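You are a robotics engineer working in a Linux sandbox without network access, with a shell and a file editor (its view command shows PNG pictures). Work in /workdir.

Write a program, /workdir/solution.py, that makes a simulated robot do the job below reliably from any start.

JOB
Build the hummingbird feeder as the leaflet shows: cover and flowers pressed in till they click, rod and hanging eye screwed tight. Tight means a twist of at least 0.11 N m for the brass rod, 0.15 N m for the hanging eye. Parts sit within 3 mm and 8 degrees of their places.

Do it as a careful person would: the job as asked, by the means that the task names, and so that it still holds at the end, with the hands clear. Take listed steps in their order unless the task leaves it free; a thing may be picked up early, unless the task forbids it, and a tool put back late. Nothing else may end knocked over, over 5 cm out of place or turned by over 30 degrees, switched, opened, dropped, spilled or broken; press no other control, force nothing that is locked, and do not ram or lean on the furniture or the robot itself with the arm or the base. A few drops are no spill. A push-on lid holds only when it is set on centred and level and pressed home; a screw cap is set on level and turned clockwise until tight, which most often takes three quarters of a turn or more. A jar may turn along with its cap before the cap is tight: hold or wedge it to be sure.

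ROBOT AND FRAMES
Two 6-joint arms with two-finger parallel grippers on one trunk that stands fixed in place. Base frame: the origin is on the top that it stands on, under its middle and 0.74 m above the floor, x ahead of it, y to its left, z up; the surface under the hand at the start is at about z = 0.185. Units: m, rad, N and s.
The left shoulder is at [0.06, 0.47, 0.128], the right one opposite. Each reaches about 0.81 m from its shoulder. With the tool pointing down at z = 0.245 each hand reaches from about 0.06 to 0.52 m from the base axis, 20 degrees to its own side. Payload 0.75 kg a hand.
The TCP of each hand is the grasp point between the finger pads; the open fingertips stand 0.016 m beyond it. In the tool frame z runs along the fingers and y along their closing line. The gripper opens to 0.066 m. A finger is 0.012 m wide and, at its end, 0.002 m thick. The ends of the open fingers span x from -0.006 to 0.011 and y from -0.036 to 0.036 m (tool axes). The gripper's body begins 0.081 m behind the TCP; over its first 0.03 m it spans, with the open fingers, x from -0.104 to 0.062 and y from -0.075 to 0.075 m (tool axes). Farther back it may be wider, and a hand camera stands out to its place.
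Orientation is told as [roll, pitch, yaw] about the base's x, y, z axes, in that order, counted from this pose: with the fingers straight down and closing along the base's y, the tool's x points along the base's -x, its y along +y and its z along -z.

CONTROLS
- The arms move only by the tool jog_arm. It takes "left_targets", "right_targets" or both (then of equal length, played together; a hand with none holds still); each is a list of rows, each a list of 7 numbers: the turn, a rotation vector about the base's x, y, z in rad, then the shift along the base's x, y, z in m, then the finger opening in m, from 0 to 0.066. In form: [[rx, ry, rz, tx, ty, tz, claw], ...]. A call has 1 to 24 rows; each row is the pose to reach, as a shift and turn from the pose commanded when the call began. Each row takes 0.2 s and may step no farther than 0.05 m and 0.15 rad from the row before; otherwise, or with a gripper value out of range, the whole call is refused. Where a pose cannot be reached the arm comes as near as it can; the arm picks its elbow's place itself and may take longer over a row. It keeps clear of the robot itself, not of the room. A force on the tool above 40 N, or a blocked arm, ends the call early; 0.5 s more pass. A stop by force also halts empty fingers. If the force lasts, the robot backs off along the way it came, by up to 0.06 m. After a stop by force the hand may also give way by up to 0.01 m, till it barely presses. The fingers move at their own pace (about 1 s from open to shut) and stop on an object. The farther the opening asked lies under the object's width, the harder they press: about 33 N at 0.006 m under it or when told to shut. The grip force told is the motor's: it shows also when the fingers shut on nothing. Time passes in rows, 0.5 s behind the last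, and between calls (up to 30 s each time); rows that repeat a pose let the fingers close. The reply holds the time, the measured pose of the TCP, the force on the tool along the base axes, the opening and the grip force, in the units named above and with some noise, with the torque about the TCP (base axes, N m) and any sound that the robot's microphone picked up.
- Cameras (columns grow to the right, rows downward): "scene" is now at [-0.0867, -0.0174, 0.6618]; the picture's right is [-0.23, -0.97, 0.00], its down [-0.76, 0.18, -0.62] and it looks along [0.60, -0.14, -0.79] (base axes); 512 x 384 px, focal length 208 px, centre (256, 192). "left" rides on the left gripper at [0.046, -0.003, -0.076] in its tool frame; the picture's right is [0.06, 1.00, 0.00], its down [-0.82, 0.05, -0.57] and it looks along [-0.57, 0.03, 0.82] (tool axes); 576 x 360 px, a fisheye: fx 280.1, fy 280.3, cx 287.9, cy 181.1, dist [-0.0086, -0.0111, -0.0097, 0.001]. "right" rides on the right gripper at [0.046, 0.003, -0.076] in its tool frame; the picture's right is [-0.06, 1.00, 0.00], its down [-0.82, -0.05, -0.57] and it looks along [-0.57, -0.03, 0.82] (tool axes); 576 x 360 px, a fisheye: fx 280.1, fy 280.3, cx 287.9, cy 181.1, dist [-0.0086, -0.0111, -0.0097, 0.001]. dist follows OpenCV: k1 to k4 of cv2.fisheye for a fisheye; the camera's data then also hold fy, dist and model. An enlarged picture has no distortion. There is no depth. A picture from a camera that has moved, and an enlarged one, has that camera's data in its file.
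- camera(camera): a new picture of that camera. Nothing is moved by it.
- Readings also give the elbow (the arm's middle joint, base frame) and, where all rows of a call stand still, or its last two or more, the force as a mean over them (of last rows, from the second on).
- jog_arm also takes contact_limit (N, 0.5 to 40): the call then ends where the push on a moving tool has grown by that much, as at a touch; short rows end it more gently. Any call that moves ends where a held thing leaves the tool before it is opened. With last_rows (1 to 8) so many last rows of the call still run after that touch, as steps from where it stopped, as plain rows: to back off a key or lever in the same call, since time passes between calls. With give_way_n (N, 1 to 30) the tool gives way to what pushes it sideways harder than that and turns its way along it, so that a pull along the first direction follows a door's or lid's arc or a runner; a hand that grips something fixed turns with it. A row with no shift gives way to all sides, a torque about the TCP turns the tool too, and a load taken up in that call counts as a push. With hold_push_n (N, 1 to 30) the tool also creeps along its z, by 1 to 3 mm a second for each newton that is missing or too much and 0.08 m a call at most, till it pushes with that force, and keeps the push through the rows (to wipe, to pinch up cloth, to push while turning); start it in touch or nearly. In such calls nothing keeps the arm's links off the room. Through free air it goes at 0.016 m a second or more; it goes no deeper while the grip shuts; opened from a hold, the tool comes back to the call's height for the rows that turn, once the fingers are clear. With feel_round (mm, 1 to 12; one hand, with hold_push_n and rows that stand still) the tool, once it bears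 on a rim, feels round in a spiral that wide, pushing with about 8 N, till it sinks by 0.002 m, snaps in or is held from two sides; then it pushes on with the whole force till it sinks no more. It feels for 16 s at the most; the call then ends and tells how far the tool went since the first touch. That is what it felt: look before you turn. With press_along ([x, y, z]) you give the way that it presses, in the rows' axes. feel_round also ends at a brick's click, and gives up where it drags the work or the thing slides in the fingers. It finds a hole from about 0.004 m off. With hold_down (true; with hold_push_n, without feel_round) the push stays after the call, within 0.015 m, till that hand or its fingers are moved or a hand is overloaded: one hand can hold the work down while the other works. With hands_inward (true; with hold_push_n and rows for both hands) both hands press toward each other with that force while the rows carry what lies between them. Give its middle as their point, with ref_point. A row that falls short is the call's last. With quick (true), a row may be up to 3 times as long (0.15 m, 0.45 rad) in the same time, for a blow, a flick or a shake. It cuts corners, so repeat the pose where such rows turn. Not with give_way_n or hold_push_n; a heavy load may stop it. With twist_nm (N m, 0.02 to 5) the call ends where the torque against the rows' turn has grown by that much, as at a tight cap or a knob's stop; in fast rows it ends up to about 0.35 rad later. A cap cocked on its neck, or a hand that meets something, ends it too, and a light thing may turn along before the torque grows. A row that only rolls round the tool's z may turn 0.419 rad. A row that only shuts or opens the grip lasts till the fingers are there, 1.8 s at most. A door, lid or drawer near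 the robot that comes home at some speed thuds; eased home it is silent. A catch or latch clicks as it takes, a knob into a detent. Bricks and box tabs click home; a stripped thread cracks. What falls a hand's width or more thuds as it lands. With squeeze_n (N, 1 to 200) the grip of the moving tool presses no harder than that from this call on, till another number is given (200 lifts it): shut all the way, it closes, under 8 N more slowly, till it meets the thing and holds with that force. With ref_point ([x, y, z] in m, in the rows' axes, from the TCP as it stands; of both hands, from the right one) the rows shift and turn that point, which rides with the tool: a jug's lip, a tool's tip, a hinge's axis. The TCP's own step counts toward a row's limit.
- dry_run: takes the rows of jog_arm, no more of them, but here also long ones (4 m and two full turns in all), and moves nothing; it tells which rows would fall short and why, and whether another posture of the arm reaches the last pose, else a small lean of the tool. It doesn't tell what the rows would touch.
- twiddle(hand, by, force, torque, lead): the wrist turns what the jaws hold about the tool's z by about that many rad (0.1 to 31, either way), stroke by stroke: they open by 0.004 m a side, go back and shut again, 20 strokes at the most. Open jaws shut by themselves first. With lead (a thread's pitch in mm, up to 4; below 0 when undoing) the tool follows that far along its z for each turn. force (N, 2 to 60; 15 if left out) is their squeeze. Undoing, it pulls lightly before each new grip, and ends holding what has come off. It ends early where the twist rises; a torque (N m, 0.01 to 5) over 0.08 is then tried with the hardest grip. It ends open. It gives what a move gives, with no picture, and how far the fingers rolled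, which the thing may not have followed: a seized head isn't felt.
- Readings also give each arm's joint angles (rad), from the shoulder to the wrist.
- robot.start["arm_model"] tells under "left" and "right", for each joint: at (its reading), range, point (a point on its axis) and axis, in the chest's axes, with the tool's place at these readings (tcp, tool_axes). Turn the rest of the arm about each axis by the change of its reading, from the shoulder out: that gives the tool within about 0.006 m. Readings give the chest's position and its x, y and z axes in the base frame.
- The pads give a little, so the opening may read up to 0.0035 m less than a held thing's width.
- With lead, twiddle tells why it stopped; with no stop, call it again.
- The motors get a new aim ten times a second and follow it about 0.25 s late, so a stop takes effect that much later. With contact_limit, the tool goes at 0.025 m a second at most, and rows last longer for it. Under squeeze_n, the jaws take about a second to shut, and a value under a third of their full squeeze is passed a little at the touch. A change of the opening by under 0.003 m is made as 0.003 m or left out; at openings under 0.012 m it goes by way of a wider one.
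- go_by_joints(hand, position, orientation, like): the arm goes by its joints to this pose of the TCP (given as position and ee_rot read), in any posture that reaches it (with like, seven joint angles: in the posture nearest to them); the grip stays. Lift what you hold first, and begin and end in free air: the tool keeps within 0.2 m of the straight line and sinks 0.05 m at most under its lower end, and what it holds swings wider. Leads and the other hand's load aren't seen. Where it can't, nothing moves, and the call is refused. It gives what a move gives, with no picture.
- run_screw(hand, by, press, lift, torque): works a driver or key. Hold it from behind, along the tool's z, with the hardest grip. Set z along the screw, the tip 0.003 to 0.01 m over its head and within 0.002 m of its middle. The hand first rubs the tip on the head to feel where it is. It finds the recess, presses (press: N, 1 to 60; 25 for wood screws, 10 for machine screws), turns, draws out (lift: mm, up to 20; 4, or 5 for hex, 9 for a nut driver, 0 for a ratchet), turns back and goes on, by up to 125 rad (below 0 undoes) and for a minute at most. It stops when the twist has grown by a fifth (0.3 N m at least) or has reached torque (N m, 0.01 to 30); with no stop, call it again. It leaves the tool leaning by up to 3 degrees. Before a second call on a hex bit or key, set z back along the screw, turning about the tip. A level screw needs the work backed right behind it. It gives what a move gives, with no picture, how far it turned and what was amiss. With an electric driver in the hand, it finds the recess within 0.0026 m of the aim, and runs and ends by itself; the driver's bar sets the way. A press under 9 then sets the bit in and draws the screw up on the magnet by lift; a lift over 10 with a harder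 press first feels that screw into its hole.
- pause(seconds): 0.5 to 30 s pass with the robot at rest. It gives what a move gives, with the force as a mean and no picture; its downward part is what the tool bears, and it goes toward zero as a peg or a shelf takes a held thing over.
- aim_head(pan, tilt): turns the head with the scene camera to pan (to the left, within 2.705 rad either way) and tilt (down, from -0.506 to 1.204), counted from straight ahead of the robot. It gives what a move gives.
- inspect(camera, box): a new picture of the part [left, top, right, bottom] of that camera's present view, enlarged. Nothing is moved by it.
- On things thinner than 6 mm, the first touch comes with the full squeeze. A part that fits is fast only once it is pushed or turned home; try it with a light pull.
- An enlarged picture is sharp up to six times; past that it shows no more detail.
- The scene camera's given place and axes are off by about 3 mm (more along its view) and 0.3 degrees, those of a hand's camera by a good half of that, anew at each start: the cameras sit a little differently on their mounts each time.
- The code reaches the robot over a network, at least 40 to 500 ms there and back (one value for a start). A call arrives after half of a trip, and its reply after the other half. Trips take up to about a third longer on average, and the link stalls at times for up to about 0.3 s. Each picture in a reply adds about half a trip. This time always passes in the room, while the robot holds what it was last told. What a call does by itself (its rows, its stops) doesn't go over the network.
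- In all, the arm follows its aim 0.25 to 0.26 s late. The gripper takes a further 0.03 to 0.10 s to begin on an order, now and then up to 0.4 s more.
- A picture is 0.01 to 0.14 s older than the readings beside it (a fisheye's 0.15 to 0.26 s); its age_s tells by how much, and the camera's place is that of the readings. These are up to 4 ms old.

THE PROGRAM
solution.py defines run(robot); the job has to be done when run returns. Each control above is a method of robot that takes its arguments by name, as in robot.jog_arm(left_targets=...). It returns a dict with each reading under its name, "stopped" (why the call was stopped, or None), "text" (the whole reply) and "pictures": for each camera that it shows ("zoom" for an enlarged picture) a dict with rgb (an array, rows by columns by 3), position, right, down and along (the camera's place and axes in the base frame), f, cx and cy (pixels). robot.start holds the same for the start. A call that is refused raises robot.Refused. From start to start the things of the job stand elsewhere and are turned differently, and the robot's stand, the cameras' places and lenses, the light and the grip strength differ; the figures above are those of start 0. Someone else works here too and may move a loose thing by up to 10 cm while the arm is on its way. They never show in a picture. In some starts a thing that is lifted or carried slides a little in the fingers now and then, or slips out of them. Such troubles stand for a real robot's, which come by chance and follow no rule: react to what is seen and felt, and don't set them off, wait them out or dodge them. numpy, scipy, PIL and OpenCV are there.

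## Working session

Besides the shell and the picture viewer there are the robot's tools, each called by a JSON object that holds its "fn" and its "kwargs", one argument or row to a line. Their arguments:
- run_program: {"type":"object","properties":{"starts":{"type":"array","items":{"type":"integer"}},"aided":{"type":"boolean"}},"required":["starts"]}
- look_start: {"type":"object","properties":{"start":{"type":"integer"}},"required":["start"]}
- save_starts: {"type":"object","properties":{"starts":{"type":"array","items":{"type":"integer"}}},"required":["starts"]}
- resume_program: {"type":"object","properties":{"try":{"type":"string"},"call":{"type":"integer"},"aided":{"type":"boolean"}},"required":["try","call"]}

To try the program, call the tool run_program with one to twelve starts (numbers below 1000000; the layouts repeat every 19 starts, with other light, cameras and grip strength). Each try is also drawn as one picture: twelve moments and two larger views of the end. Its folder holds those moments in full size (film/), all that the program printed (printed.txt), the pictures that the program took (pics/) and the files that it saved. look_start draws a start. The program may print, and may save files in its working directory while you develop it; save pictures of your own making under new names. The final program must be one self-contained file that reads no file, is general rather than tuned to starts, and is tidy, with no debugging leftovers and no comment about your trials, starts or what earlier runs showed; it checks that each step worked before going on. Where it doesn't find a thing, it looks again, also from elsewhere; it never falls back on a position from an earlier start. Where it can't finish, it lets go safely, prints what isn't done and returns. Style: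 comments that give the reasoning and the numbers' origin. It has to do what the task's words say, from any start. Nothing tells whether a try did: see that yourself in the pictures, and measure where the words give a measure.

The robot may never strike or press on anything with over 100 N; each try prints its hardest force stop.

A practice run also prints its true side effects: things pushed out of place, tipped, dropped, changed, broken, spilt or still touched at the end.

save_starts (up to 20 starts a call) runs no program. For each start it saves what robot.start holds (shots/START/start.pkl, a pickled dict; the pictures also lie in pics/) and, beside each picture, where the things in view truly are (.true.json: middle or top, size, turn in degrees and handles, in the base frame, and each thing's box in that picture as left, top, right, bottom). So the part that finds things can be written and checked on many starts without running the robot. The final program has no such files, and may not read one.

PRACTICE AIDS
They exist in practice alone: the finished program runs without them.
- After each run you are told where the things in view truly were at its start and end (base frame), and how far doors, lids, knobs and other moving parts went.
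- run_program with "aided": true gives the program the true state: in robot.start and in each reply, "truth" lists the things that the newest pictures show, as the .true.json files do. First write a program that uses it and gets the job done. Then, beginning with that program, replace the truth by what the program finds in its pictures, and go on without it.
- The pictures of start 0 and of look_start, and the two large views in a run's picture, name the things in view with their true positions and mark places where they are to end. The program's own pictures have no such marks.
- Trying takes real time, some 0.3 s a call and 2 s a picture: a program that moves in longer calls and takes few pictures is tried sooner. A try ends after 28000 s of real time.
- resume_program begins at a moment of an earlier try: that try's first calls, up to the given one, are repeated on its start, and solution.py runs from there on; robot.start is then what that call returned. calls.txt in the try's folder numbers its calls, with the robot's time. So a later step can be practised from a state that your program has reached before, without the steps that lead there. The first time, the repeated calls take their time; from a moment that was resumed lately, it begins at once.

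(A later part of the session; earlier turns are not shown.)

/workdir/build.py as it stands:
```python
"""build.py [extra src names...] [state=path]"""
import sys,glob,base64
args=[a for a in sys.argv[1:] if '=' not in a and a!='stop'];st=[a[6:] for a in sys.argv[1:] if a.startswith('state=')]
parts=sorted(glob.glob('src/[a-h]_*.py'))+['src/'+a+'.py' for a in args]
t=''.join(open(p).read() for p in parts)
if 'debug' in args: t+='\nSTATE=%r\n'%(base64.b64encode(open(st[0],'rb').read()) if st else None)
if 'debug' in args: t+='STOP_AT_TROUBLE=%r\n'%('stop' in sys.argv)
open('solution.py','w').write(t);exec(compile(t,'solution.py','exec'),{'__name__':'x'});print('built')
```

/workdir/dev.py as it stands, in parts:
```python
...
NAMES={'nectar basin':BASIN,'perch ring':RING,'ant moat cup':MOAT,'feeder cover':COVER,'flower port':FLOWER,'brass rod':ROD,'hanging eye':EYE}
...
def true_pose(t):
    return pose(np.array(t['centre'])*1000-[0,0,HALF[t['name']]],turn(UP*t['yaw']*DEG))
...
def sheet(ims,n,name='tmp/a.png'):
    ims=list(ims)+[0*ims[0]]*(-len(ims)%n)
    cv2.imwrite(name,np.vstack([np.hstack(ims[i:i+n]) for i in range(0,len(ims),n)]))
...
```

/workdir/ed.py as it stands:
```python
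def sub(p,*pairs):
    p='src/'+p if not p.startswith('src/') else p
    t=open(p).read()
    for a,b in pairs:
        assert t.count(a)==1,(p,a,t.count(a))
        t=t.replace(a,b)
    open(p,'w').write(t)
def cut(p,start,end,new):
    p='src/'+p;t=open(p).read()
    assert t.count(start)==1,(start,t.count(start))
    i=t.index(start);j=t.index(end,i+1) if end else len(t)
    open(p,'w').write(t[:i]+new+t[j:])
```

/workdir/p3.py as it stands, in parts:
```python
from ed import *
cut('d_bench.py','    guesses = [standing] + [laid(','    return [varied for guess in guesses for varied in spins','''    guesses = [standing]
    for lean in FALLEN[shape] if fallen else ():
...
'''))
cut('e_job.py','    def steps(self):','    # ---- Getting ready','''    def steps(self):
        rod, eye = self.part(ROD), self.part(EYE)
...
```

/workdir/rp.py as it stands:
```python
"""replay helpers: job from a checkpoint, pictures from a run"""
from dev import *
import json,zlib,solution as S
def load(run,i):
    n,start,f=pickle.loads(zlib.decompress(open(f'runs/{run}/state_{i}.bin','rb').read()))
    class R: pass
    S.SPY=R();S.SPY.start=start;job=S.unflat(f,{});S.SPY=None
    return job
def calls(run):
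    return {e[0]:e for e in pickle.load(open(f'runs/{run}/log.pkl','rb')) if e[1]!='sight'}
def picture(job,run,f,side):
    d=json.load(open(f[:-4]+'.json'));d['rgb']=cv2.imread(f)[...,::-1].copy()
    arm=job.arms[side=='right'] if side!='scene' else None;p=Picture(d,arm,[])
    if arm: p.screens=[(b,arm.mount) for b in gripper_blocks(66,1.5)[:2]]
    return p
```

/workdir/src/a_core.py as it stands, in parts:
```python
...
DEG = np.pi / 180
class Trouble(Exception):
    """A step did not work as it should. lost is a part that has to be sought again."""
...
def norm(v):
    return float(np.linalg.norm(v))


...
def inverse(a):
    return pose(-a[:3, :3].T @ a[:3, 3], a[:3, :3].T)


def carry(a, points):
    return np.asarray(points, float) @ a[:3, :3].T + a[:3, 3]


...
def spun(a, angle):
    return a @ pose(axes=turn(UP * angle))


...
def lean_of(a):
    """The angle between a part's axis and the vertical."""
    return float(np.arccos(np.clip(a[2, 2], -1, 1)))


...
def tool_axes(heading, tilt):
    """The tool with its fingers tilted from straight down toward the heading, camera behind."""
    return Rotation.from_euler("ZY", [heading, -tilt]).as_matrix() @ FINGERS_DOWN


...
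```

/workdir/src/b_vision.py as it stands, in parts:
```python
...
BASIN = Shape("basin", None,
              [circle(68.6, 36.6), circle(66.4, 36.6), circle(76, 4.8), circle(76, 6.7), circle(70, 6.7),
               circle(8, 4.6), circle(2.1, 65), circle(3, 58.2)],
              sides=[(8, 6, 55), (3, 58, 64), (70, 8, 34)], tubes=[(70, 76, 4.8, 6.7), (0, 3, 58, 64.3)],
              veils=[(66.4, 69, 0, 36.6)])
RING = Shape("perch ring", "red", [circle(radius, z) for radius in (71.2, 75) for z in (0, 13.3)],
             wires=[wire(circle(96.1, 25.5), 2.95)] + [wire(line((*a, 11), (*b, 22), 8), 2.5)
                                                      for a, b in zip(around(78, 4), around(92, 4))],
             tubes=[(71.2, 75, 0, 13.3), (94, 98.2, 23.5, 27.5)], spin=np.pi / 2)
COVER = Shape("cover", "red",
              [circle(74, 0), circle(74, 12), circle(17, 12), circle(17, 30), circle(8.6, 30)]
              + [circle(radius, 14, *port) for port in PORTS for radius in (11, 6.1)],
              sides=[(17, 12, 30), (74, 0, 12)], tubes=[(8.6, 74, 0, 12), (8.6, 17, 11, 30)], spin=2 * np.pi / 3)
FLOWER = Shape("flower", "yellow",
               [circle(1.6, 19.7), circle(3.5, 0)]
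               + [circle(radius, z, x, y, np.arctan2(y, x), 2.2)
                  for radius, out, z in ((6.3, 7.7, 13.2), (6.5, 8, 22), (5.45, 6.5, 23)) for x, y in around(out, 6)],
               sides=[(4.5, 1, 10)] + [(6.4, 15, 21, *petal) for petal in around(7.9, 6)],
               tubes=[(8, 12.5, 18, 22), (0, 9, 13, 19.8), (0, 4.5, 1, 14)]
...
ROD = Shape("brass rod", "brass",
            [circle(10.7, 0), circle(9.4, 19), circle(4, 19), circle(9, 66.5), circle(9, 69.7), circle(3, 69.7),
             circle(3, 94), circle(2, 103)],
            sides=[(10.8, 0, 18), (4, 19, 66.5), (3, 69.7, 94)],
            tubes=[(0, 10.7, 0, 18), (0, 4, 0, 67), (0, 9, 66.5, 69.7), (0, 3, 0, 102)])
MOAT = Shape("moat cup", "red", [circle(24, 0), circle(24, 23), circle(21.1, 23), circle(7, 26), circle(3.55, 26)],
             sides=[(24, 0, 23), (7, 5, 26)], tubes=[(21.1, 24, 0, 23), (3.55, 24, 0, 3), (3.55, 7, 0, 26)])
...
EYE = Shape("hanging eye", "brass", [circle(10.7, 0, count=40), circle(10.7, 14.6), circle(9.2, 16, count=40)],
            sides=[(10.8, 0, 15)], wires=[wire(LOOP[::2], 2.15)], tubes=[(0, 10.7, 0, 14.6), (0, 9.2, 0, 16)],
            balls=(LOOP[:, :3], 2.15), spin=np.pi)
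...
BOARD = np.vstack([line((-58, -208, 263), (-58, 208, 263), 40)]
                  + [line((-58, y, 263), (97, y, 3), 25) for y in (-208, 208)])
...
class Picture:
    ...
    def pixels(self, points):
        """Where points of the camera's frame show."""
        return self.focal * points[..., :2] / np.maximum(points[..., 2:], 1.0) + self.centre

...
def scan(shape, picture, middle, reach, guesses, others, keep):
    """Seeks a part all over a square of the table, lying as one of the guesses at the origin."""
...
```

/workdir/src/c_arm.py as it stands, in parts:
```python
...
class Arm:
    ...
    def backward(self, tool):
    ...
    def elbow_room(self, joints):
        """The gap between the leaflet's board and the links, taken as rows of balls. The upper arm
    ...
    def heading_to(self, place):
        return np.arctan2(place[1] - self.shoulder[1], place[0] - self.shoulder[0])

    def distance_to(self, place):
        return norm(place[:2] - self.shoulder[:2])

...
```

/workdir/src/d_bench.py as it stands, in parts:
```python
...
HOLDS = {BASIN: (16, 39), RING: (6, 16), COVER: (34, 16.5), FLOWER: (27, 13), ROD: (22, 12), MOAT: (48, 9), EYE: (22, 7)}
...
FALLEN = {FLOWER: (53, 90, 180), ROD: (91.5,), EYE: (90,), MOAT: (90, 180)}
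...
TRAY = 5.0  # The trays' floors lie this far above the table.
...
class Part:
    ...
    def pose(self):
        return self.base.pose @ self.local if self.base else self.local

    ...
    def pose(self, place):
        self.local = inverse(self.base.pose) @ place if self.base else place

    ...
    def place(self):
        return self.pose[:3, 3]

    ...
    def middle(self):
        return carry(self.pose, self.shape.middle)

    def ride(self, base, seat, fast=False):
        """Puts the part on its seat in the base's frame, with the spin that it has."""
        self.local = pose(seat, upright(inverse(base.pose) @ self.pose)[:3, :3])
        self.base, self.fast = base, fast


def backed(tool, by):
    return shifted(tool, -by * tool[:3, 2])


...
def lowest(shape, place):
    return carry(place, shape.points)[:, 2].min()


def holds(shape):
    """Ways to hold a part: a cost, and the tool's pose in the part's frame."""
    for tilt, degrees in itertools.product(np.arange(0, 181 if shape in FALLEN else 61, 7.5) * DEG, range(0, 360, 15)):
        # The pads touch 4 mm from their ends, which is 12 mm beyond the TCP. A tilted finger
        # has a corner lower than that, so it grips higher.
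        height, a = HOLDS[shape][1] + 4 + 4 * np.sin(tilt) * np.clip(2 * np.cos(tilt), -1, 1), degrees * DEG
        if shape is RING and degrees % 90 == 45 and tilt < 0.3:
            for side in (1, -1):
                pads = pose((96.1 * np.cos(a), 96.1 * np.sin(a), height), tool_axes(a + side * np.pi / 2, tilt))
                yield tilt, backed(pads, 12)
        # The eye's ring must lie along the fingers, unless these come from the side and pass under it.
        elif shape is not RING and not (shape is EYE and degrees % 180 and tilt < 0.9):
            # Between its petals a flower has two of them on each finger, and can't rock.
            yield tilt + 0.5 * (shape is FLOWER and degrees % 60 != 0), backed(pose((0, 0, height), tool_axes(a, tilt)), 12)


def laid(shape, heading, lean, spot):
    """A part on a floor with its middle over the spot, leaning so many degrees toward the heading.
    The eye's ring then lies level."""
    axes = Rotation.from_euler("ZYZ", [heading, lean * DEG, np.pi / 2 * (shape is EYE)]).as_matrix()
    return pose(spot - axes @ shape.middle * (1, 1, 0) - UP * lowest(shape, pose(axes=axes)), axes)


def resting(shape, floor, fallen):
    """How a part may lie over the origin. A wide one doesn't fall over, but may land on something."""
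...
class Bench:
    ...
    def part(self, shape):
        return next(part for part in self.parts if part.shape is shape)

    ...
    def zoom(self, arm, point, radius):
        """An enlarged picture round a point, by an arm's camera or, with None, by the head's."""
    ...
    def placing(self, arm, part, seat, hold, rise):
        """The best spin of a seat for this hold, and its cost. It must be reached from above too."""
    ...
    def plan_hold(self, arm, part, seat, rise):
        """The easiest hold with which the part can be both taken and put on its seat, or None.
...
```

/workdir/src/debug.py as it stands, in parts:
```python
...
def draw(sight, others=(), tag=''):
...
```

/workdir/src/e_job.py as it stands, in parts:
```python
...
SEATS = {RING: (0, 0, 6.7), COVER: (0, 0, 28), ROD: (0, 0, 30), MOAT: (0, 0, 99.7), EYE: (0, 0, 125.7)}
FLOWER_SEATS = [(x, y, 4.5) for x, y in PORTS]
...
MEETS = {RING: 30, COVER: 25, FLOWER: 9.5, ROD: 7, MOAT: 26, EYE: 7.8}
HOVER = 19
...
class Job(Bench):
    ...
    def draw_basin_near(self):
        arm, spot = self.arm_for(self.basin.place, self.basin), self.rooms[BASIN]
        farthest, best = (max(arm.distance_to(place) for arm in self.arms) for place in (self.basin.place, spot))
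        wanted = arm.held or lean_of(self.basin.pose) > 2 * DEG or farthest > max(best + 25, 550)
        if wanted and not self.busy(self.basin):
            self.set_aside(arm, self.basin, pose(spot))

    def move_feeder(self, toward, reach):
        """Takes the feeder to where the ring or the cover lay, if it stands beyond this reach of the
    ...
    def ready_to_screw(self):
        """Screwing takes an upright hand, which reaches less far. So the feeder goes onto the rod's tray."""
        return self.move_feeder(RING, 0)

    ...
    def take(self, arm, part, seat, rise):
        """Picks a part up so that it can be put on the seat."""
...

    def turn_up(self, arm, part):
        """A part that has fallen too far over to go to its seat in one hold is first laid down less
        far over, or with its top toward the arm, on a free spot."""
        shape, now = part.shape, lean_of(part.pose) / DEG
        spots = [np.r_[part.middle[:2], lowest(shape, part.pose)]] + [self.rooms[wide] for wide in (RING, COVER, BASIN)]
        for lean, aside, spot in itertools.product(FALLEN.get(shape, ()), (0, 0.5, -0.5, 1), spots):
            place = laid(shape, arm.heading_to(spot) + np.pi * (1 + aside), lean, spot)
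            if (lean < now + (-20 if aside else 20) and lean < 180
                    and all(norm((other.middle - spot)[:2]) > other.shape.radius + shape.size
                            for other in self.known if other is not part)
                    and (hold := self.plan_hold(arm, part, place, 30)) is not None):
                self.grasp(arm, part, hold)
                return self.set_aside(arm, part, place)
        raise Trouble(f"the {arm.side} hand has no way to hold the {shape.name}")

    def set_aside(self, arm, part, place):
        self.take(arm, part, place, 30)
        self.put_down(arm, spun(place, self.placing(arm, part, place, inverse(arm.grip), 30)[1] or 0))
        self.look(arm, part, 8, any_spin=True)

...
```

View /workdir/tmp/a.png

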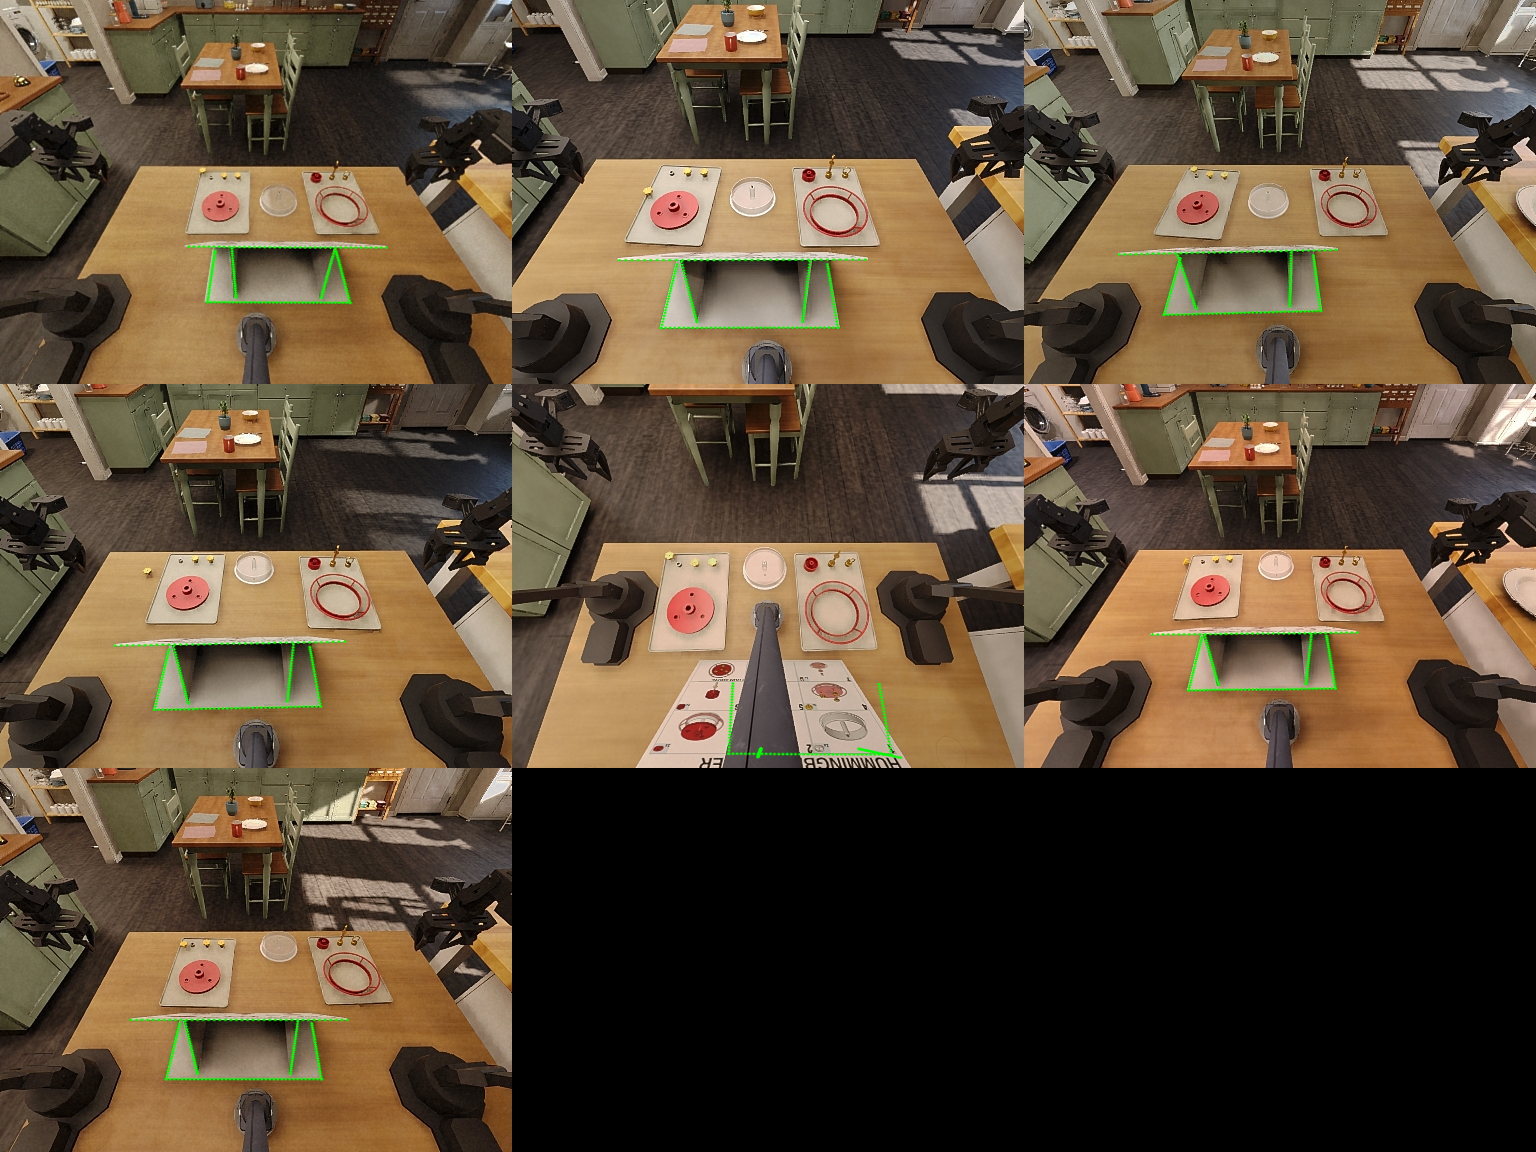

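```bash
cd /workdir && cat > h4.py <<'E'
"""offline plans on true layouts"""
from dev import *
import json,sys
def layout(n):
    T={};board=None
    for f in glob.glob(f'shots/{n}/pics/*.true.json'):
        j=json.load(open(f));j=j if isinstance(j,list) else j.get('things',j)
        for t in j:
            if t['name'] in NAMES: T[(t['name'],tuple(t['centre']))]=t
            if t['name']=='feeder leaflet' and t['centre'][2]>0.1: board=spun(pose(np.array(t['centre'])*(1000,1000,0)),(t['yaw']-90)*DEG)
    if n==0: board=pose((182,-67,0))
    class R: start=pickle.load(open(f'shots/{n}/start.pkl','rb'))
    job=Job(R)
    for t in T.values():
        p=next(p for p in job.missing if p.shape is NAMES[t['name']]);job.missing.remove(p)
        p.pose=spun(true_pose(t),{RING:45,COVER:-90}.get(p.shape,0)*DEG)
    job.parts=job.known;job.missing=[]
    job.near_edge=min(p.place[0] for p in job.known)-120
    if board is not None:
        for a in job.arms: a.board=carry(board,BOARD[:,:3])
    job.rooms={RING:job.ring.place,COVER:job.cover.place}
    x, y, _ = (job.ring.place + job.cover.place) / 2
    y = np.clip(y + 20 * np.sign(job.cover.place[1] - y), job.basin.place[1] - 25, job.basin.place[1] + 25)
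    job.rooms[BASIN] = np.array([x - 25, y, 0])
    return job
def plan(job,arm,part,seat,rise):
    t=time.time()
    hold=job.plan_hold(arm,part,seat,rise)
    if hold is None: part.pose=seat;return 'NONE(%.0fs)'%(time.time()-t)
    c,a=job.placing(arm,part,seat,hold,rise);A,B=part.pose@hold,spun(seat,a)@hold
    part.pose=spun(seat,a)
    return 't%2.0f b%.1f/%.1f e%.0f'%(np.degrees(np.arccos(-A[2,2])),arm.backward(A)[2],arm.backward(B)[2],min(99,*(arm.elbow_room(arm.backward(x)) for x in (A,B))))+(' %.0fs'%(time.time()-t) if time.time()-t>3 else '')
if __name__=='__main__':
  for n in [0,1,2,3,4,5,6,7,8,9,10,11,12,13,14,15,18]:
    job=layout(n);L,R=job.arms;out=['B' if len(L.board) else '-']
    job.set_aside=lambda arm,part,place: out.append('MOVE %s %s '%(part.shape.name,arm.side[0])+plan(job,arm,part,place,30))
    job.draw_basin_near()
    out.append('ring '+plan(job,R,job.ring,job.basin.pose@pose(SEATS[RING]),49));job.ring.ride(job.basin,SEATS[RING])
    out.append('cover '+plan(job,L,job.cover,job.basin.pose@pose(SEATS[COVER]),45));job.rooms[BASIN]=job.basin.place
    for p in (job.ring,job.basin): p.ride(job.cover,(0,0,SEATS.get(p.shape,(0,0,0))[2]-28))
    job.move_feeder(COVER,600)
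    F=sorted([p for p in job.parts if p.shape is FLOWER],key=lambda p:p.place[1])
    for f,seat in zip(F,FLOWER_SEATS):
        out.append('%d '%L.distance_to(carry(job.cover.pose,seat))+plan(job,L,f,job.cover.pose@pose(seat),28));f.ride(job.cover,seat,True)
    job.ready_to_screw()
    for sh in (ROD,MOAT,EYE):
        if any(p.shape is sh for p in job.parts):
            out.append(plan(job,R,job.part(sh),job.cover.pose@pose(SEATS[sh]),MEETS[sh]+HOVER));job.part(sh).ride(job.cover,SEATS[sh],True)
    print(n,'|'.join(out),flush=True)
E
time python3 h4.py
```

```text
0 B|MOVE basin r t 0 b0.7/0.9 e45|ring t 0 b1.8/1.1 e78|cover t30 b1.7/0.9 e61|MOVE cover l t30 b0.9/1.7 e77|519 t30 b0.8/1.5 e99|447 t23 b0.9/1.8 e99|521 t15 b0.8/1.3 e99|MOVE cover l t30 b1.7/0.9 e77|MOVE cover r t 0 b0.9/1.6 e45|tnan b0.8/1.6 e99|t 8 b0.9/1.6 e99|t 0 b0.9/1.4 e99
1 B|MOVE basin l t15 b0.8/1.3 e65|ring t 0 b1.7/0.8 e75|cover t 0 b1.6/0.9 e48|552 t 8 b0.8/0.9 e60|479 t 8 b0.9/1.4 e87|553 t 7 b1.6/0.9 e37|MOVE cover r t23 b0.8/1.8 e62|t 7 b0.8/1.5 e99|t15 b0.8/1.5 e99|t 0 b0.8/1.2 e99
2 B|MOVE basin l t15 b0.9/1.1 e43|ring t 0 b1.7/0.9 e99|cover t 8 b1.7/0.9 e39|578 t15 b0.9/0.9 e41|505 t 8 b0.8/1.2 e54|579 t15 b1.0/0.9 e36|MOVE cover r t23 b0.8/1.8 e99|t 8 b0.8/1.5 e99|t15 b0.8/1.5 e99|t 0 b0.7/1.2 e99
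3 B|MOVE basin l t37 b0.7/1.4 e60|ring t 0 b1.8/0.9 e99|cover t15 b1.6/0.9 e30|610 t23 b0.9/0.8 e34|540 t15 b0.8/1.2 e59|615 t23 b1.6/0.8 e33|MOVE cover r t15 b0.9/1.8 e93|tnan b0.8/1.5 e99|t 7 b0.8/1.5 e99|t 0 b0.9/1.3 e99
4 -|ring t 0 b2.2/1.3 e99|cover tnan b2.3/1.2 e99|498 t 0 b2.0/1.1 e99|426 t 0 b2.2/1.5 e99|501 t 0 b2.4/1.1 e99|MOVE cover r t 0 b1.1/2.1 e99|t 0 b2.1/2.1 e99|t 0 b1.9/1.9 e99|t 0 b2.3/1.9 e99
5 B|MOVE basin r t23 b0.8/1.1 e58|ring t 0 b1.7/0.9 e76|cover t 7 b1.6/0.7 e51|599 t15 b0.8/0.7 e55|528 t 8 b0.8/1.1 e80|604 t15 b1.6/0.7 e42|MOVE cover r t15 b0.9/1.8 e52|t 8 b0.9/1.6 e99|t15 b0.9/1.6 e99|t 0 b0.9/1.3 e99
6 B|MOVE basin r t30 b0.8/1.2 e68|ring t 0 b1.7/0.9 e70|cover t 8 b1.6/0.8 e55|585 t15 b0.9/0.8 e63|514 t 8 b0.9/1.2 e88|590 t15 b1.3/0.8 e50|MOVE cover r t15 b0.9/1.8 e45|t 8 b0.9/1.6 e99|t15 b0.9/1.6 e99|t 0 b0.8/1.3 e99
7 B|MOVE basin l t15 b0.8/1.2 e99|ring t 0 b1.7/0.8 e38|cover t 0 b1.5/0.8 e78|566 t15 b0.9/1.0 e93|492 t 8 b0.8/1.3 e99|565 t 8 b1.2/0.8 e66|MOVE cover r t30 b0.9/1.9 e41|t 7 b0.7/1.5 e99|t23 b0.9/1.6 e99|t 0 b0.7/1.1 e99
8 B|MOVE basin r t23 b0.9/1.2 e78|ring t 0 b1.7/0.9 e93|cover t15 b1.7/0.9 e42|618 t23 b1.0/0.8 e43|541 t 8 b0.8/1.0 e61|610 t22 b1.6/0.8 e43|MOVE cover r t 8 b0.8/1.7 e56|t 8 b0.9/1.6 e99|t15 b0.9/1.6 e99|t 0 b0.8/1.3 e99
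9 B|MOVE basin l t38 b0.8/1.5 e69|ring t 0 b1.8/0.8 e99|cover t 8 b1.6/0.9 e35|579 t15 b0.9/0.9 e42|508 t 8 b0.9/1.2 e61|583 t15 b1.3/0.9 e32|MOVE cover r t15 b0.8/1.8 e79|tnan b0.7/1.5 e99|t 7 b0.7/1.5 e99|t 0 b0.9/1.3 e99
10 -|ring t 0 b1.8/0.9 e99|cover t23 b1.9/0.8 e99|MOVE cover l t23 b0.9/1.9 e99|438 t 8 b0.7/1.5 e99|367 t 8 b0.9/1.8 e99|443 t 7 b0.8/1.5 e99|MOVE cover l t23 b1.9/0.9 e99|MOVE cover r t23 b0.8/1.8 e99|t 7 b0.9/1.6 e99|t15 b0.9/1.6 e99|t 0 b0.9/1.2 e99
11 B|MOVE basin r t22 b0.7/1.4 e99|ring t 0 b1.8/1.1 e99|cover t23 b1.7/0.7 e16|MOVE cover l t30 b0.9/1.9 e24|478 t23 b0.9/1.6 e99|402 t15 b0.9/1.8 e99|473 t 0 b0.8/1.2 e99|MOVE cover l t30 b1.9/0.9 e24|MOVE cover r t 0 b1.0/1.7 e97|t 0 b0.8/1.6 e99|t 0 b0.7/1.5 e99|t 0 b0.9/1.4 e99
12 B|MOVE basin l t23 b0.9/1.2 e94|ring t 0 b1.7/0.8 e53|cover t 8 b1.6/0.9 e76|583 t15 b0.8/0.9 e83|512 t 8 b0.8/1.2 e99|587 t15 b1.5/0.8 e71|MOVE cover r t15 b0.8/1.8 e30|t 7 b0.9/1.6 e99|t15 b0.9/1.6 e99|t 0 b0.9/1.3 e99
13 B|MOVE basin r t15 b0.8/1.0 e23|ring t 0 b1.7/1.0 e37|cover t15 b1.7/0.8 e94|625 t23 b1.0/0.8 e99|548 t 8 b0.8/1.0 e99|616 t23 b1.6/0.8 e50|MOVE cover r t15 b0.9/1.7 e26|t 8 b0.8/1.6 e90|t15 b0.9/1.6 e74|t 0 b0.7/1.2 e99
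14 B|MOVE basin r t23 b0.7/1.1 e99|ring t 0 b1.7/0.9 e99|cover t15 b1.8/0.9 e25|614 t23 b1.1/0.9 e27|537 t 8 b0.9/1.0 e36|606 t23 b1.6/0.9 e26|MOVE cover r t15 b1.0/1.8 e99|t 8 b0.8/1.6 e99|t15 b0.9/1.6 e99|t 0 b0.7/1.3 e99
15 B|MOVE basin r t22 b0.8/1.3 e86|ring t 0 b1.7/0.9 e93|cover t23 b1.7/0.9 e45|MOVE cover l t23 b0.9/1.7 e54|487 t23 b0.9/1.6 e99|410 t15 b0.9/1.8 e99|MOVE cover l t23 b1.7/0.9 e54|MOVE cover r t 7 b0.9/1.7 e62|t 8 b0.9/1.7 e99|t 8 b0.8/1.5 e99|t 0 b0.8/1.4 e99
18 B|MOVE basin l t15 b0.9/1.2 e99|ring t 0 b1.7/0.8 e39|cover t 0 b1.6/0.9 e85|557 t 8 b0.8/0.9 e99|485 t 0 b0.8/1.2 e99|559 t 8 b1.3/0.9 e73|MOVE cover r t23 b0.8/1.8 e27|t 8 b0.8/1.5 e99|t15 b0.8/1.5 e99|t 0 b0.8/1.2 e99/workdir/h4.py:32: RuntimeWarning: invalid value encountered in arccos
  return 't%2.0f b%.1f/%.1f e%.0f'%(np.degrees(np.arccos(-A[2,2])),arm.backward(A)[2],arm.backward(B)[2],min(99,*(arm.elbow_room(arm.backward(x)) for x in (A,B))))+(' %.0fs'%(time.time()-t) if time.time()-t>3 else '')

real	0m36.707s
user	0m36.456s
sys	0m0.412s
```

```bash
cd /workdir && cat > j2.py <<'E'
from h4 import *
for shape in (FLOWER,ROD,MOAT,EYE):
  for lean in FALLEN[shape]:
    res=[]
    for hd in (range(0,360,45) if lean<180 else [0]):
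        job=layout(6);L,R=job.arms
        job.basin.pose=pose(job.rooms[BASIN]);job.ring.pose=pose(job.basin.place+SEATS[RING]);job.cover.pose=pose(job.basin.place+SEATS[COVER])
        for p in (job.ring,job.basin): p.ride(job.cover,(0,0,SEATS.get(p.shape,(0,0,0))[2]-28))
        arm=L if shape is FLOWER else R
        if arm is R: job.cover.pose=pose(job.rooms[RING]+SEATS[COVER])
        part=job.part(shape);spot=np.array([470.,230,5]) if arm is L else np.array([520.,-470,0])
        part.pose=laid(shape,arm.heading_to(spot)+hd*DEG,lean,spot);log=[]
        job.view=lambda *a:None
        def grasp(arm,part,hold):
            arm.held,arm.grip=part,inverse(hold);log.append('g%.0f/%.0f'%(np.degrees(np.arccos(np.clip(-(part.pose@hold)[2,2],-1,1))),np.degrees(np.arccos(np.clip(-hold[2,2],-1,1)))))
        def put_down(arm,place):
            arm.held.pose=place;arm.held=None;log.append('put%.0f@%.0f'%(lean_of(place)/DEG,(np.degrees(np.arctan2(place[1,2],place[0,2])-arm.heading_to(place[:3,3])))%360))
        job.grasp,job.put_down,job.look=grasp,put_down,lambda *a,**k:None
        seat=job.cover.pose@pose(FLOWER_SEATS[0] if arm is L else SEATS[shape]);t=time.time()
        try: job.take(arm,part,seat,MEETS[shape]+HOVER)
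        except Trouble as e: log.append('FAIL '+str(e)[:30])
        print(shape.name,lean,hd,' '.join(log),'%.0fs'%(time.time()-t),flush=True)
E
timeout 570 python3 j2.py
```

```text
flower 53 0 g23/30 0s
flower 53 45 g30/23 0s
flower 53 90 g30/23 0s
flower 53 135 g38/15 0s
flower 53 180 FAIL the left hand has no way to ho 0s
flower 53 225 g38/15 0s
flower 53 270 g30/23 0s
flower 53 315 g31/23 0s
flower 90 0 g22/68 0s
flower 90 45 g30/60 0s
flower 90 90 g30/60 0s
flower 90 135 g45/45 0s
flower 90 180 g40/53 0s
flower 90 225 g37/53 0s
flower 90 270 g30/60 0s
flower 90 315 g30/60 0s
flower 180 0 g38/142 put90@269 g30/60 14s
brass rod 91.5 0 g39/53 0s
brass rod 91.5 45 g39/53 0s
brass rod 91.5 90 g39/53 0s
brass rod 91.5 135 g39/53 0s
brass rod 91.5 180 FAIL the right hand has no way to h 0s
brass rod 91.5 225 g39/53 0s
brass rod 91.5 270 g39/53 0s
brass rod 91.5 315 g39/53 0s
moat cup 90 0 g23/68 0s
moat cup 90 45 g30/60 0s
moat cup 90 90 g30/60 0s
moat cup 90 135 g30/60 0s
moat cup 90 180 g40/53 0s
moat cup 90 225 g45/45 0s
moat cup 90 270 g45/45 0s
moat cup 90 315 g45/45 0s
moat cup 180 0 g45/135 put90@268 g45/45 6s
hanging eye 90 0 g37/53 0s
hanging eye 90 45 g37/53 0s
hanging eye 90 90 g23/68 0s
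hanging eye 90 135 g30/60 0s
hanging eye 90 180 FAIL the right hand has no way to h 0s
hanging eye 90 225 g37/53 0s
hanging eye 90 270 g37/53 0s
hanging eye 90 315 g37/53 0s
```

```bash
cd /workdir && cat > p4.py <<'E'
from ed import *
cut('d_bench.py','def holds(shape):','def laid(','''def holds(shape):
    """Ways to hold a part: a cost, and the tool's pose in the part's frame. One that has fallen over
    may need any tilt, also a negative one, which puts the camera on the tool's upper side."""
    tilts = np.arange(-172.5, 181, 7.5) if shape in FALLEN else np.arange(0, 61, 7.5)
    for tilt, degrees in itertools.product(tilts * DEG, range(0, 360, 15)):
        # The pads touch 4 mm from their ends, which is 12 mm beyond the TCP. A tilted finger
        # has a corner lower than that, so it grips higher.
        height = HOLDS[shape][1] + 4 + 4 * abs(np.sin(tilt)) * np.clip(2 * np.cos(tilt), -1, 1)
        angle, cost = degrees * DEG, abs(tilt) + 2 * (tilt < 0)
        if shape is RING:
            # By the wire, midway between two spokes.
            for side in (1, -1) if degrees % 90 == 45 and tilt < 0.3 else ():
                wire_at = (96.1 * np.cos(angle), 96.1 * np.sin(angle), height)
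                yield cost, backed(pose(wire_at, tool_axes(angle + side * np.pi / 2, tilt)), 12)
        # The eye's ring must lie along the fingers, unless these come from the side and pass under it.
        elif not (shape is EYE and degrees % 180 and abs(tilt) < 0.9):
            # Between its petals a flower has two of them on each finger, and can't rock.
            cost += 0.5 * (shape is FLOWER and degrees % 60 != 0)
            yield cost, backed(pose((0, 0, height), tool_axes(angle, tilt)), 12)


''')
cut('e_job.py','    def turn_up(self','    def set_aside(','''    def turn_up(self, arm, part):
        """A small part that can't go to its seat in one hold, as when it is upside down, is first
        laid on its side on a free spot, crosswise to the arm."""
        shape = part.shape
        spots = [*self.rooms.values(), np.r_[part.middle[:2], lowest(shape, part.pose)]]
        for spot, lean, aside in itertools.product(spots, FALLEN.get(shape, ()), (1, -1)):
            place = laid(shape, arm.heading_to(spot) + aside * np.pi / 2, lean, spot)
            free = all(norm((other.middle - spot)[:2]) > other.shape.radius + shape.size
                       for other in self.known if other is not part)
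            if free and lean < 180 and (hold := self.plan_hold(arm, part, place, 30)) is not None:
                self.grasp(arm, part, hold)
                return self.set_aside(arm, part, place)
        raise Trouble(f"the {arm.side} hand has no way to hold the {shape.name}")

''')
E
python3 p4.py && python3 build.py debug full && timeout 570 python3 j2.py
```

```text
built
flower 53 0 g23/30 0s
flower 53 45 g30/23 0s
flower 53 90 g30/23 0s
flower 53 135 g38/15 0s
flower 53 180 g30/23 0s
flower 53 225 g38/15 0s
flower 53 270 g30/23 0s
flower 53 315 g31/23 0s
flower 90 0 g22/68 0s
flower 90 45 g30/60 0s
flower 90 90 g30/60 0s
flower 90 135 g45/45 0s
flower 90 180 g30/60 0s
flower 90 225 g37/53 0s
flower 90 270 g30/60 0s
flower 90 315 g30/60 0s
flower 180 0 g30/150 put90@268 g30/60 17s
brass rod 91.5 0 g39/53 0s
brass rod 91.5 45 g39/53 0s
brass rod 91.5 90 g39/53 0s
brass rod 91.5 135 g39/53 0s
brass rod 91.5 180 g31/60 0s
brass rod 91.5 225 g39/53 0s
brass rod 91.5 270 g39/53 0s
brass rod 91.5 315 g39/53 0s
moat cup 90 0 g23/68 0s
moat cup 90 45 g30/60 0s
moat cup 90 90 g30/60 0s
moat cup 90 135 g30/60 0s
moat cup 90 180 g40/53 0s
moat cup 90 225 g45/45 0s
moat cup 90 270 g45/45 0s
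moat cup 90 315 g45/45 0s
moat cup 180 0 g45/135 put90@91 g15/90 6s
hanging eye 90 0 g37/53 0s
hanging eye 90 45 g37/53 0s
hanging eye 90 90 g23/68 0s
hanging eye 90 135 g30/60 0s
hanging eye 90 180 g30/60 0s
hanging eye 90 225 g37/53 0s
hanging eye 90 270 g37/53 0s
hanging eye 90 315 g37/53 0s
```

```bash
cd /workdir && cat i6.py; sed -n 1,25p runs/040_start9/printed.txt | cut -c1-200; grep -n "inspect" runs/040_start9/calls.txt | head -20 | cut -c1-200
```

```text
from rp import *
run='040_start9';job=load(run,1);C=calls(run)
ns=[n for n,e in C.items() if e[1]=='inspect'];fs=sorted(glob.glob(f'runs/{run}/pics/*zoom.png'));F=dict(zip(ns,fs))
ims=[]
for n in (26,27,28,54,56,82,84,87):
    p=picture(job,run,F[n],'left');u=p.pixels(carry(inverse(p.pose),(586,403,10)))
    if not p.holds(u): print(n,'out',u);continue
    t=time.time();S_=scan(FLOWER,p,np.array([586,403,0.]),0,lying(FLOWER),[],3)
    print(n,u,'f/d %.1f'%(p.focal/norm(p.pose[:3,3]-(586,403,10))),[(round(s.match,2),s.pose[:3,3].round(),round(np.degrees(lean_of(s.pose)))) for s in S_],round(time.time()-t,1))
    im=draw(S_[:1],576)[::-1,::-1];a,b=np.clip(u.astype(int)-75,0,426);ims.append(cv2.resize(np.ascontiguousarray(im[b:b+150,a:a+150]),(300,300)))
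sheet(ims,len(ims));print(job.middle)
## 0 find the parts call 0 t 0.0
== 0 at call 13
## 1 calibrate the arms call 13 t 9.0
 [16] sight_of perch ring by right m0.93 s0.82 at [ 405.5 -241.3    4.3] moved [-1.8 11.5  2.7] [ 3.   0.9 -0.1]
 [17] sight_of perch ring by right m0.93 s0.82 at [ 407.8 -251.5    4.2] moved [-0.1  0.2  1.1] [0.2 0.  0.1]
 [22] sight_of cover by left m0.95 s0.94 at [433.9 271.9   3.7] moved [6.2 1.8 1.9] [ 2.2 -0.1  0.7]
 [23] sight_of cover by left m0.93 s0.94 at [434.7 267.1   4.6] moved [ 0. -0. -0.] [ 0.1  0.  -0. ]
Trying to calibrate the arms: can't find the flower.
!! recover None call 41
Trying to calibrate the arms: can't find the flower.
!! recover None call 69
## 1 calibrate the arms call 87 t 154.4
 [92] sight_of perch ring by right m0.90 s0.90 at [ 410.2 -250.8    4.8] moved [2.3 1.  0.7] [ 0.3 -0.3  0.2]
 [93] sight_of perch ring by right m0.90 s0.90 at [ 409.6 -252.2    4.7] moved [-0.2  0.1  0. ] [ 0.2 -0.1  0.2]
 [98] sight_of cover by left m0.96 s0.94 at [434.1 266.3   4.2] moved [-0.6 -0.6 -0.5] [ 0.  0. -0.]
 [99] sight_of cover by left m0.97 s0.94 at [434.6 266.1   4.7] moved [ 0.4 -0.2  0.5] [-0. -0.  0.]
== 1 at call 99
## 2 draw the basin near call 99 t 183.0
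 [102] sight_of basin by left m0.92 s0.91 at [568.4  14.2  -0.4] moved [ 9.5 -2.7  1.5] [-0.1  0.2 -0. ]
 [105] sight_of basin by left m0.92 s0.67 at [567.5  14.1  -0.1] moved [-0.3  0.7  0.2] [-0.1  0.1 -0. ]
   109 aim l tilt37 [561.7  19.8  52.5] [ 24.1 -24.8] F [-7.  6. -2.] Tz -0.01 roll 0.105 w 32.0 | 564 14 0 y-180.0 t0
   110 aim l tilt38 [562.4  19.3  57.2] [ 24.5 -24.9] F [ 19. -15.  -3.] Tz -0.06 roll 0.101 w 32.0 | 564 14 0 y-180.0 t0
   112 grasp l tilt37 [562.6  19.7  52.4] [ 24.3 -24.6] F [-10.   9.   3.] Tz -0.09 roll 0.100 w 14.9 | 564 14 0 y-180.0 t0
 [114] sight_of basin by left m0.88 s0.49 at [566.3  13.2  25.7] moved [-1.1 -0.3 -0.4] [0.  0.2 0. ]
 [117] sight_of basin by left m0.84 s0.49 at [395.8  26.5  21.1] moved [ 0.  0. -0.] [ 0. -0. -0.]
11:11 12.1 s inspect
12:12 12.3 s inspect
13:13 12.5 s inspect
16:16 45.2 s inspect
17:17 45.9 s inspect
22:22 52.2 s inspect
23:23 52.9 s inspect
26:26 55.6 s inspect
27:27 56.7 s inspect
28:28 57.6 s inspect
29:29 58.4 s inspect
30:30 58.9 s inspect
31:31 59.4 s inspect
36:36 73.9 s inspect
37:37 75.1 s inspect
38:38 75.6 s inspect
39:39 76.7 s inspect
40:40 77.3 s inspect
41:41 78.2 s inspect
49:49 97.8 s inspect
```

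```bash
cd /workdir && python3 build.py debug full stop
```

```text
built
```

{"fn": "run_program", "kwargs": {
  "starts": [28],
  "aided": true
}}

```text
start 28: the program ran to its end; ended at 143 s after 57 calls; force stops 0; side effects: none; picture: runs/041_start28/film.png
truly, at the start (base frame, m): nectar basin middle [0.564, 0.014, 0.033], turned -180.0 degrees; perch ring middle [0.41, -0.254, 0.02], turned 89.0 degrees; ant moat cup middle [0.576, -0.197, 0.018], turned 89.0 degrees; feeder cover middle [0.432, 0.267, 0.02], turned 93.0 degrees; flower port middle [0.595, 0.216, 0.019], turned 93.0 degrees; flower port middle [0.592, 0.276, 0.019], turned 93.0 degrees; flower port middle [0.586, 0.403, 0.01], turned 11.0 degrees; brass rod middle [0.578, -0.269, 0.057], turned 89.0 degrees; hanging eye middle [0.577, -0.329, 0.029], turned 89.0 degrees; breakfast plate middle [0.255, -0.735, 0.196], turned 180.0 degrees; feeder leaflet middle [0.179, 0.052, 0.133], turned 90.0 degrees; berry bowl middle [0.295, -0.935, 0.208], turned 180.0 degrees; flower tray middle [0.472, 0.269, 0.009], turned 93.0 degrees
truly, at the end (base frame, m): nectar basin middle [0.564, 0.014, 0.033], turned -180.0 degrees; perch ring middle [0.41, -0.254, 0.02], turned 89.0 degrees; ant moat cup middle [0.576, -0.197, 0.018], turned 89.0 degrees; feeder cover middle [0.432, 0.267, 0.02], turned 93.0 degrees; flower port middle [0.595, 0.216, 0.019], turned 93.0 degrees; flower port middle [0.592, 0.276, 0.019], turned 93.0 degrees; flower port middle [0.586, 0.403, 0.01], turned 11.0 degrees; brass rod middle [0.578, -0.269, 0.057], turned 89.0 degrees; hanging eye middle [0.577, -0.329, 0.029], turned 89.0 degrees; breakfast plate middle [0.255,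 -0.735, 0.196], turned 180.0 degrees; perch tray middle [0.46, -0.255, 0.007], turned 89.0 degrees; flower tray middle [0.472, 0.269, 0.009], turned 93.0 degrees
## 0 find the parts call 0 t 0.0
 [13] find_leaflet leaflet by head m0.91 s1.00 at [178.8  50.3  -0. ] moved [ 1.8 50.3 -0. ] [ 0.  -0.1  7.1]
== 0 at call 13
## 1 calibrate the arms call 13 t 9.7
 [16] sight_of perch ring by right m0.96 s0.82 at [ 408.8 -243.4    6.5] moved [-3.2 11.3  7.7] [2.9 0.6 0.2]
 [17] sight_of perch ring by right m0.96 s0.82 at [ 409.8 -253.2    5. ] moved [-0.1  0.   0. ] [ 0.  0. -0.]
 [22] sight_of cover by left m0.93 s0.93 at [431.9 272.7   3.1] moved [-1.   4.6  6. ] [ 2.   0.  -0.1]
 [23] sight_of cover by left m0.94 s0.93 at [433.1 268.3   4.2] moved [ 0.1 -0.   0. ] [0.1 0.  0. ]
Trying to calibrate the arms: can't find the flower.
stop at trouble
```

```bash
cd /workdir; cat > j3.py <<'E'
from rp import *
import sys
run=sys.argv[1];target=np.array(eval(sys.argv[2]),float);shape=eval(sys.argv[3])
job=load(run,0);C=calls(run)
for a in job.arms: pass
ns=[n for n,e in C.items() if e[1]=='inspect'];fs=sorted(glob.glob(f'runs/{run}/pics/*zoom.png'));F=dict(zip(ns,fs))
ims=[]
for n in ns:
    side=C[n][2]['camera']
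    if side=='scene': continue
    p=picture(job,run,F[n],side);u=p.pixels(carry(inverse(p.pose),target))
    if not p.holds(u) or carry(inverse(p.pose),target)[2]<0: continue
    t=time.time();S_=scan(shape,p,target*(1,1,0),0,resting(shape,TRAY,True),[],3)
    print(n,u,'f/d %.1f'%(p.focal/norm(p.pose[:3,3]-target)),[(round(s.match,2),round(s.shown,2),s.pose[:3,3].round(),round(np.degrees(lean_of(s.pose)))) for s in S_],round(time.time()-t,1))
    ims.append(draw(S_[:1],576))
sheet(ims,min(3,len(ims)));print(job.middle)
E
python3 j3.py 041_start28 586,403,10 FLOWER; cat runs/041_start28/calls.txt | sed -n 22,60p | cut -c1-100
```

```text
30 [327.4  303.08] f/d 2.0 [(np.float64(0.43), 1.0, array([548., 422.,  16.]), 90), (np.float64(0.31), 1.0, array([541., 376.,  20.]), 96)] 0.8
31 [383.34 491.21] f/d 1.4 [(np.float64(0.43), 1.0, array([544., 423.,  24.]), 91), (np.float64(0.34), 1.0, array([539., 376.,  19.]), 97)] 0.7
35 [  3.14 465.2 ] f/d 1.3 [] 0.0
22 50.5 s inspect
23 51.6 s inspect
24 53.5 s jog_arm
25 54.5 s go_by_joints
26 54.8 s inspect
27 55.2 s inspect
28 67.8 s jog_arm
29 68.8 s go_by_joints
30 69.0 s inspect
31 69.5 s inspect
32 82.0 s jog_arm
33 83.0 s go_by_joints
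34 83.3 s inspect
35 83.7 s inspect
36 91.5 s jog_arm
37 92.4 s go_by_joints
38 92.7 s inspect
39 93.1 s inspect
40 105.4 s jog_arm
41 106.4 s go_by_joints
42 109.4 s jog_arm
43 110.4 s go_by_joints
44 110.6 s inspect
45 111.0 s inspect
46 119.8 s jog_arm
47 120.8 s go_by_joints
48 121.1 s inspect
49 121.5 s inspect
50 129.7 s jog_arm
51 130.7 s go_by_joints
52 131.0 s inspect
53 131.4 s inspect
54 141.0 s jog_arm
55 142.0 s go_by_joints
56 142.3 s inspect
57 142.7 s inspectTraceback (most recent call last):
  File "/workdir/j3.py", line 15, in <module>
    ims.append(draw(S_[:1],576))
               ~~~~^^^^^^^^^^^^
  File "/workdir/dev.py", line 16, in draw
    pic=sights[0].picture;im=cv2.resize(pic.rgb[...,::-1],(size,size),interpolation=cv2.INTER_CUBIC);k=size/pic.rgb.shape[0]
        ~~~~~~^^^
IndexError: list index out of range
```

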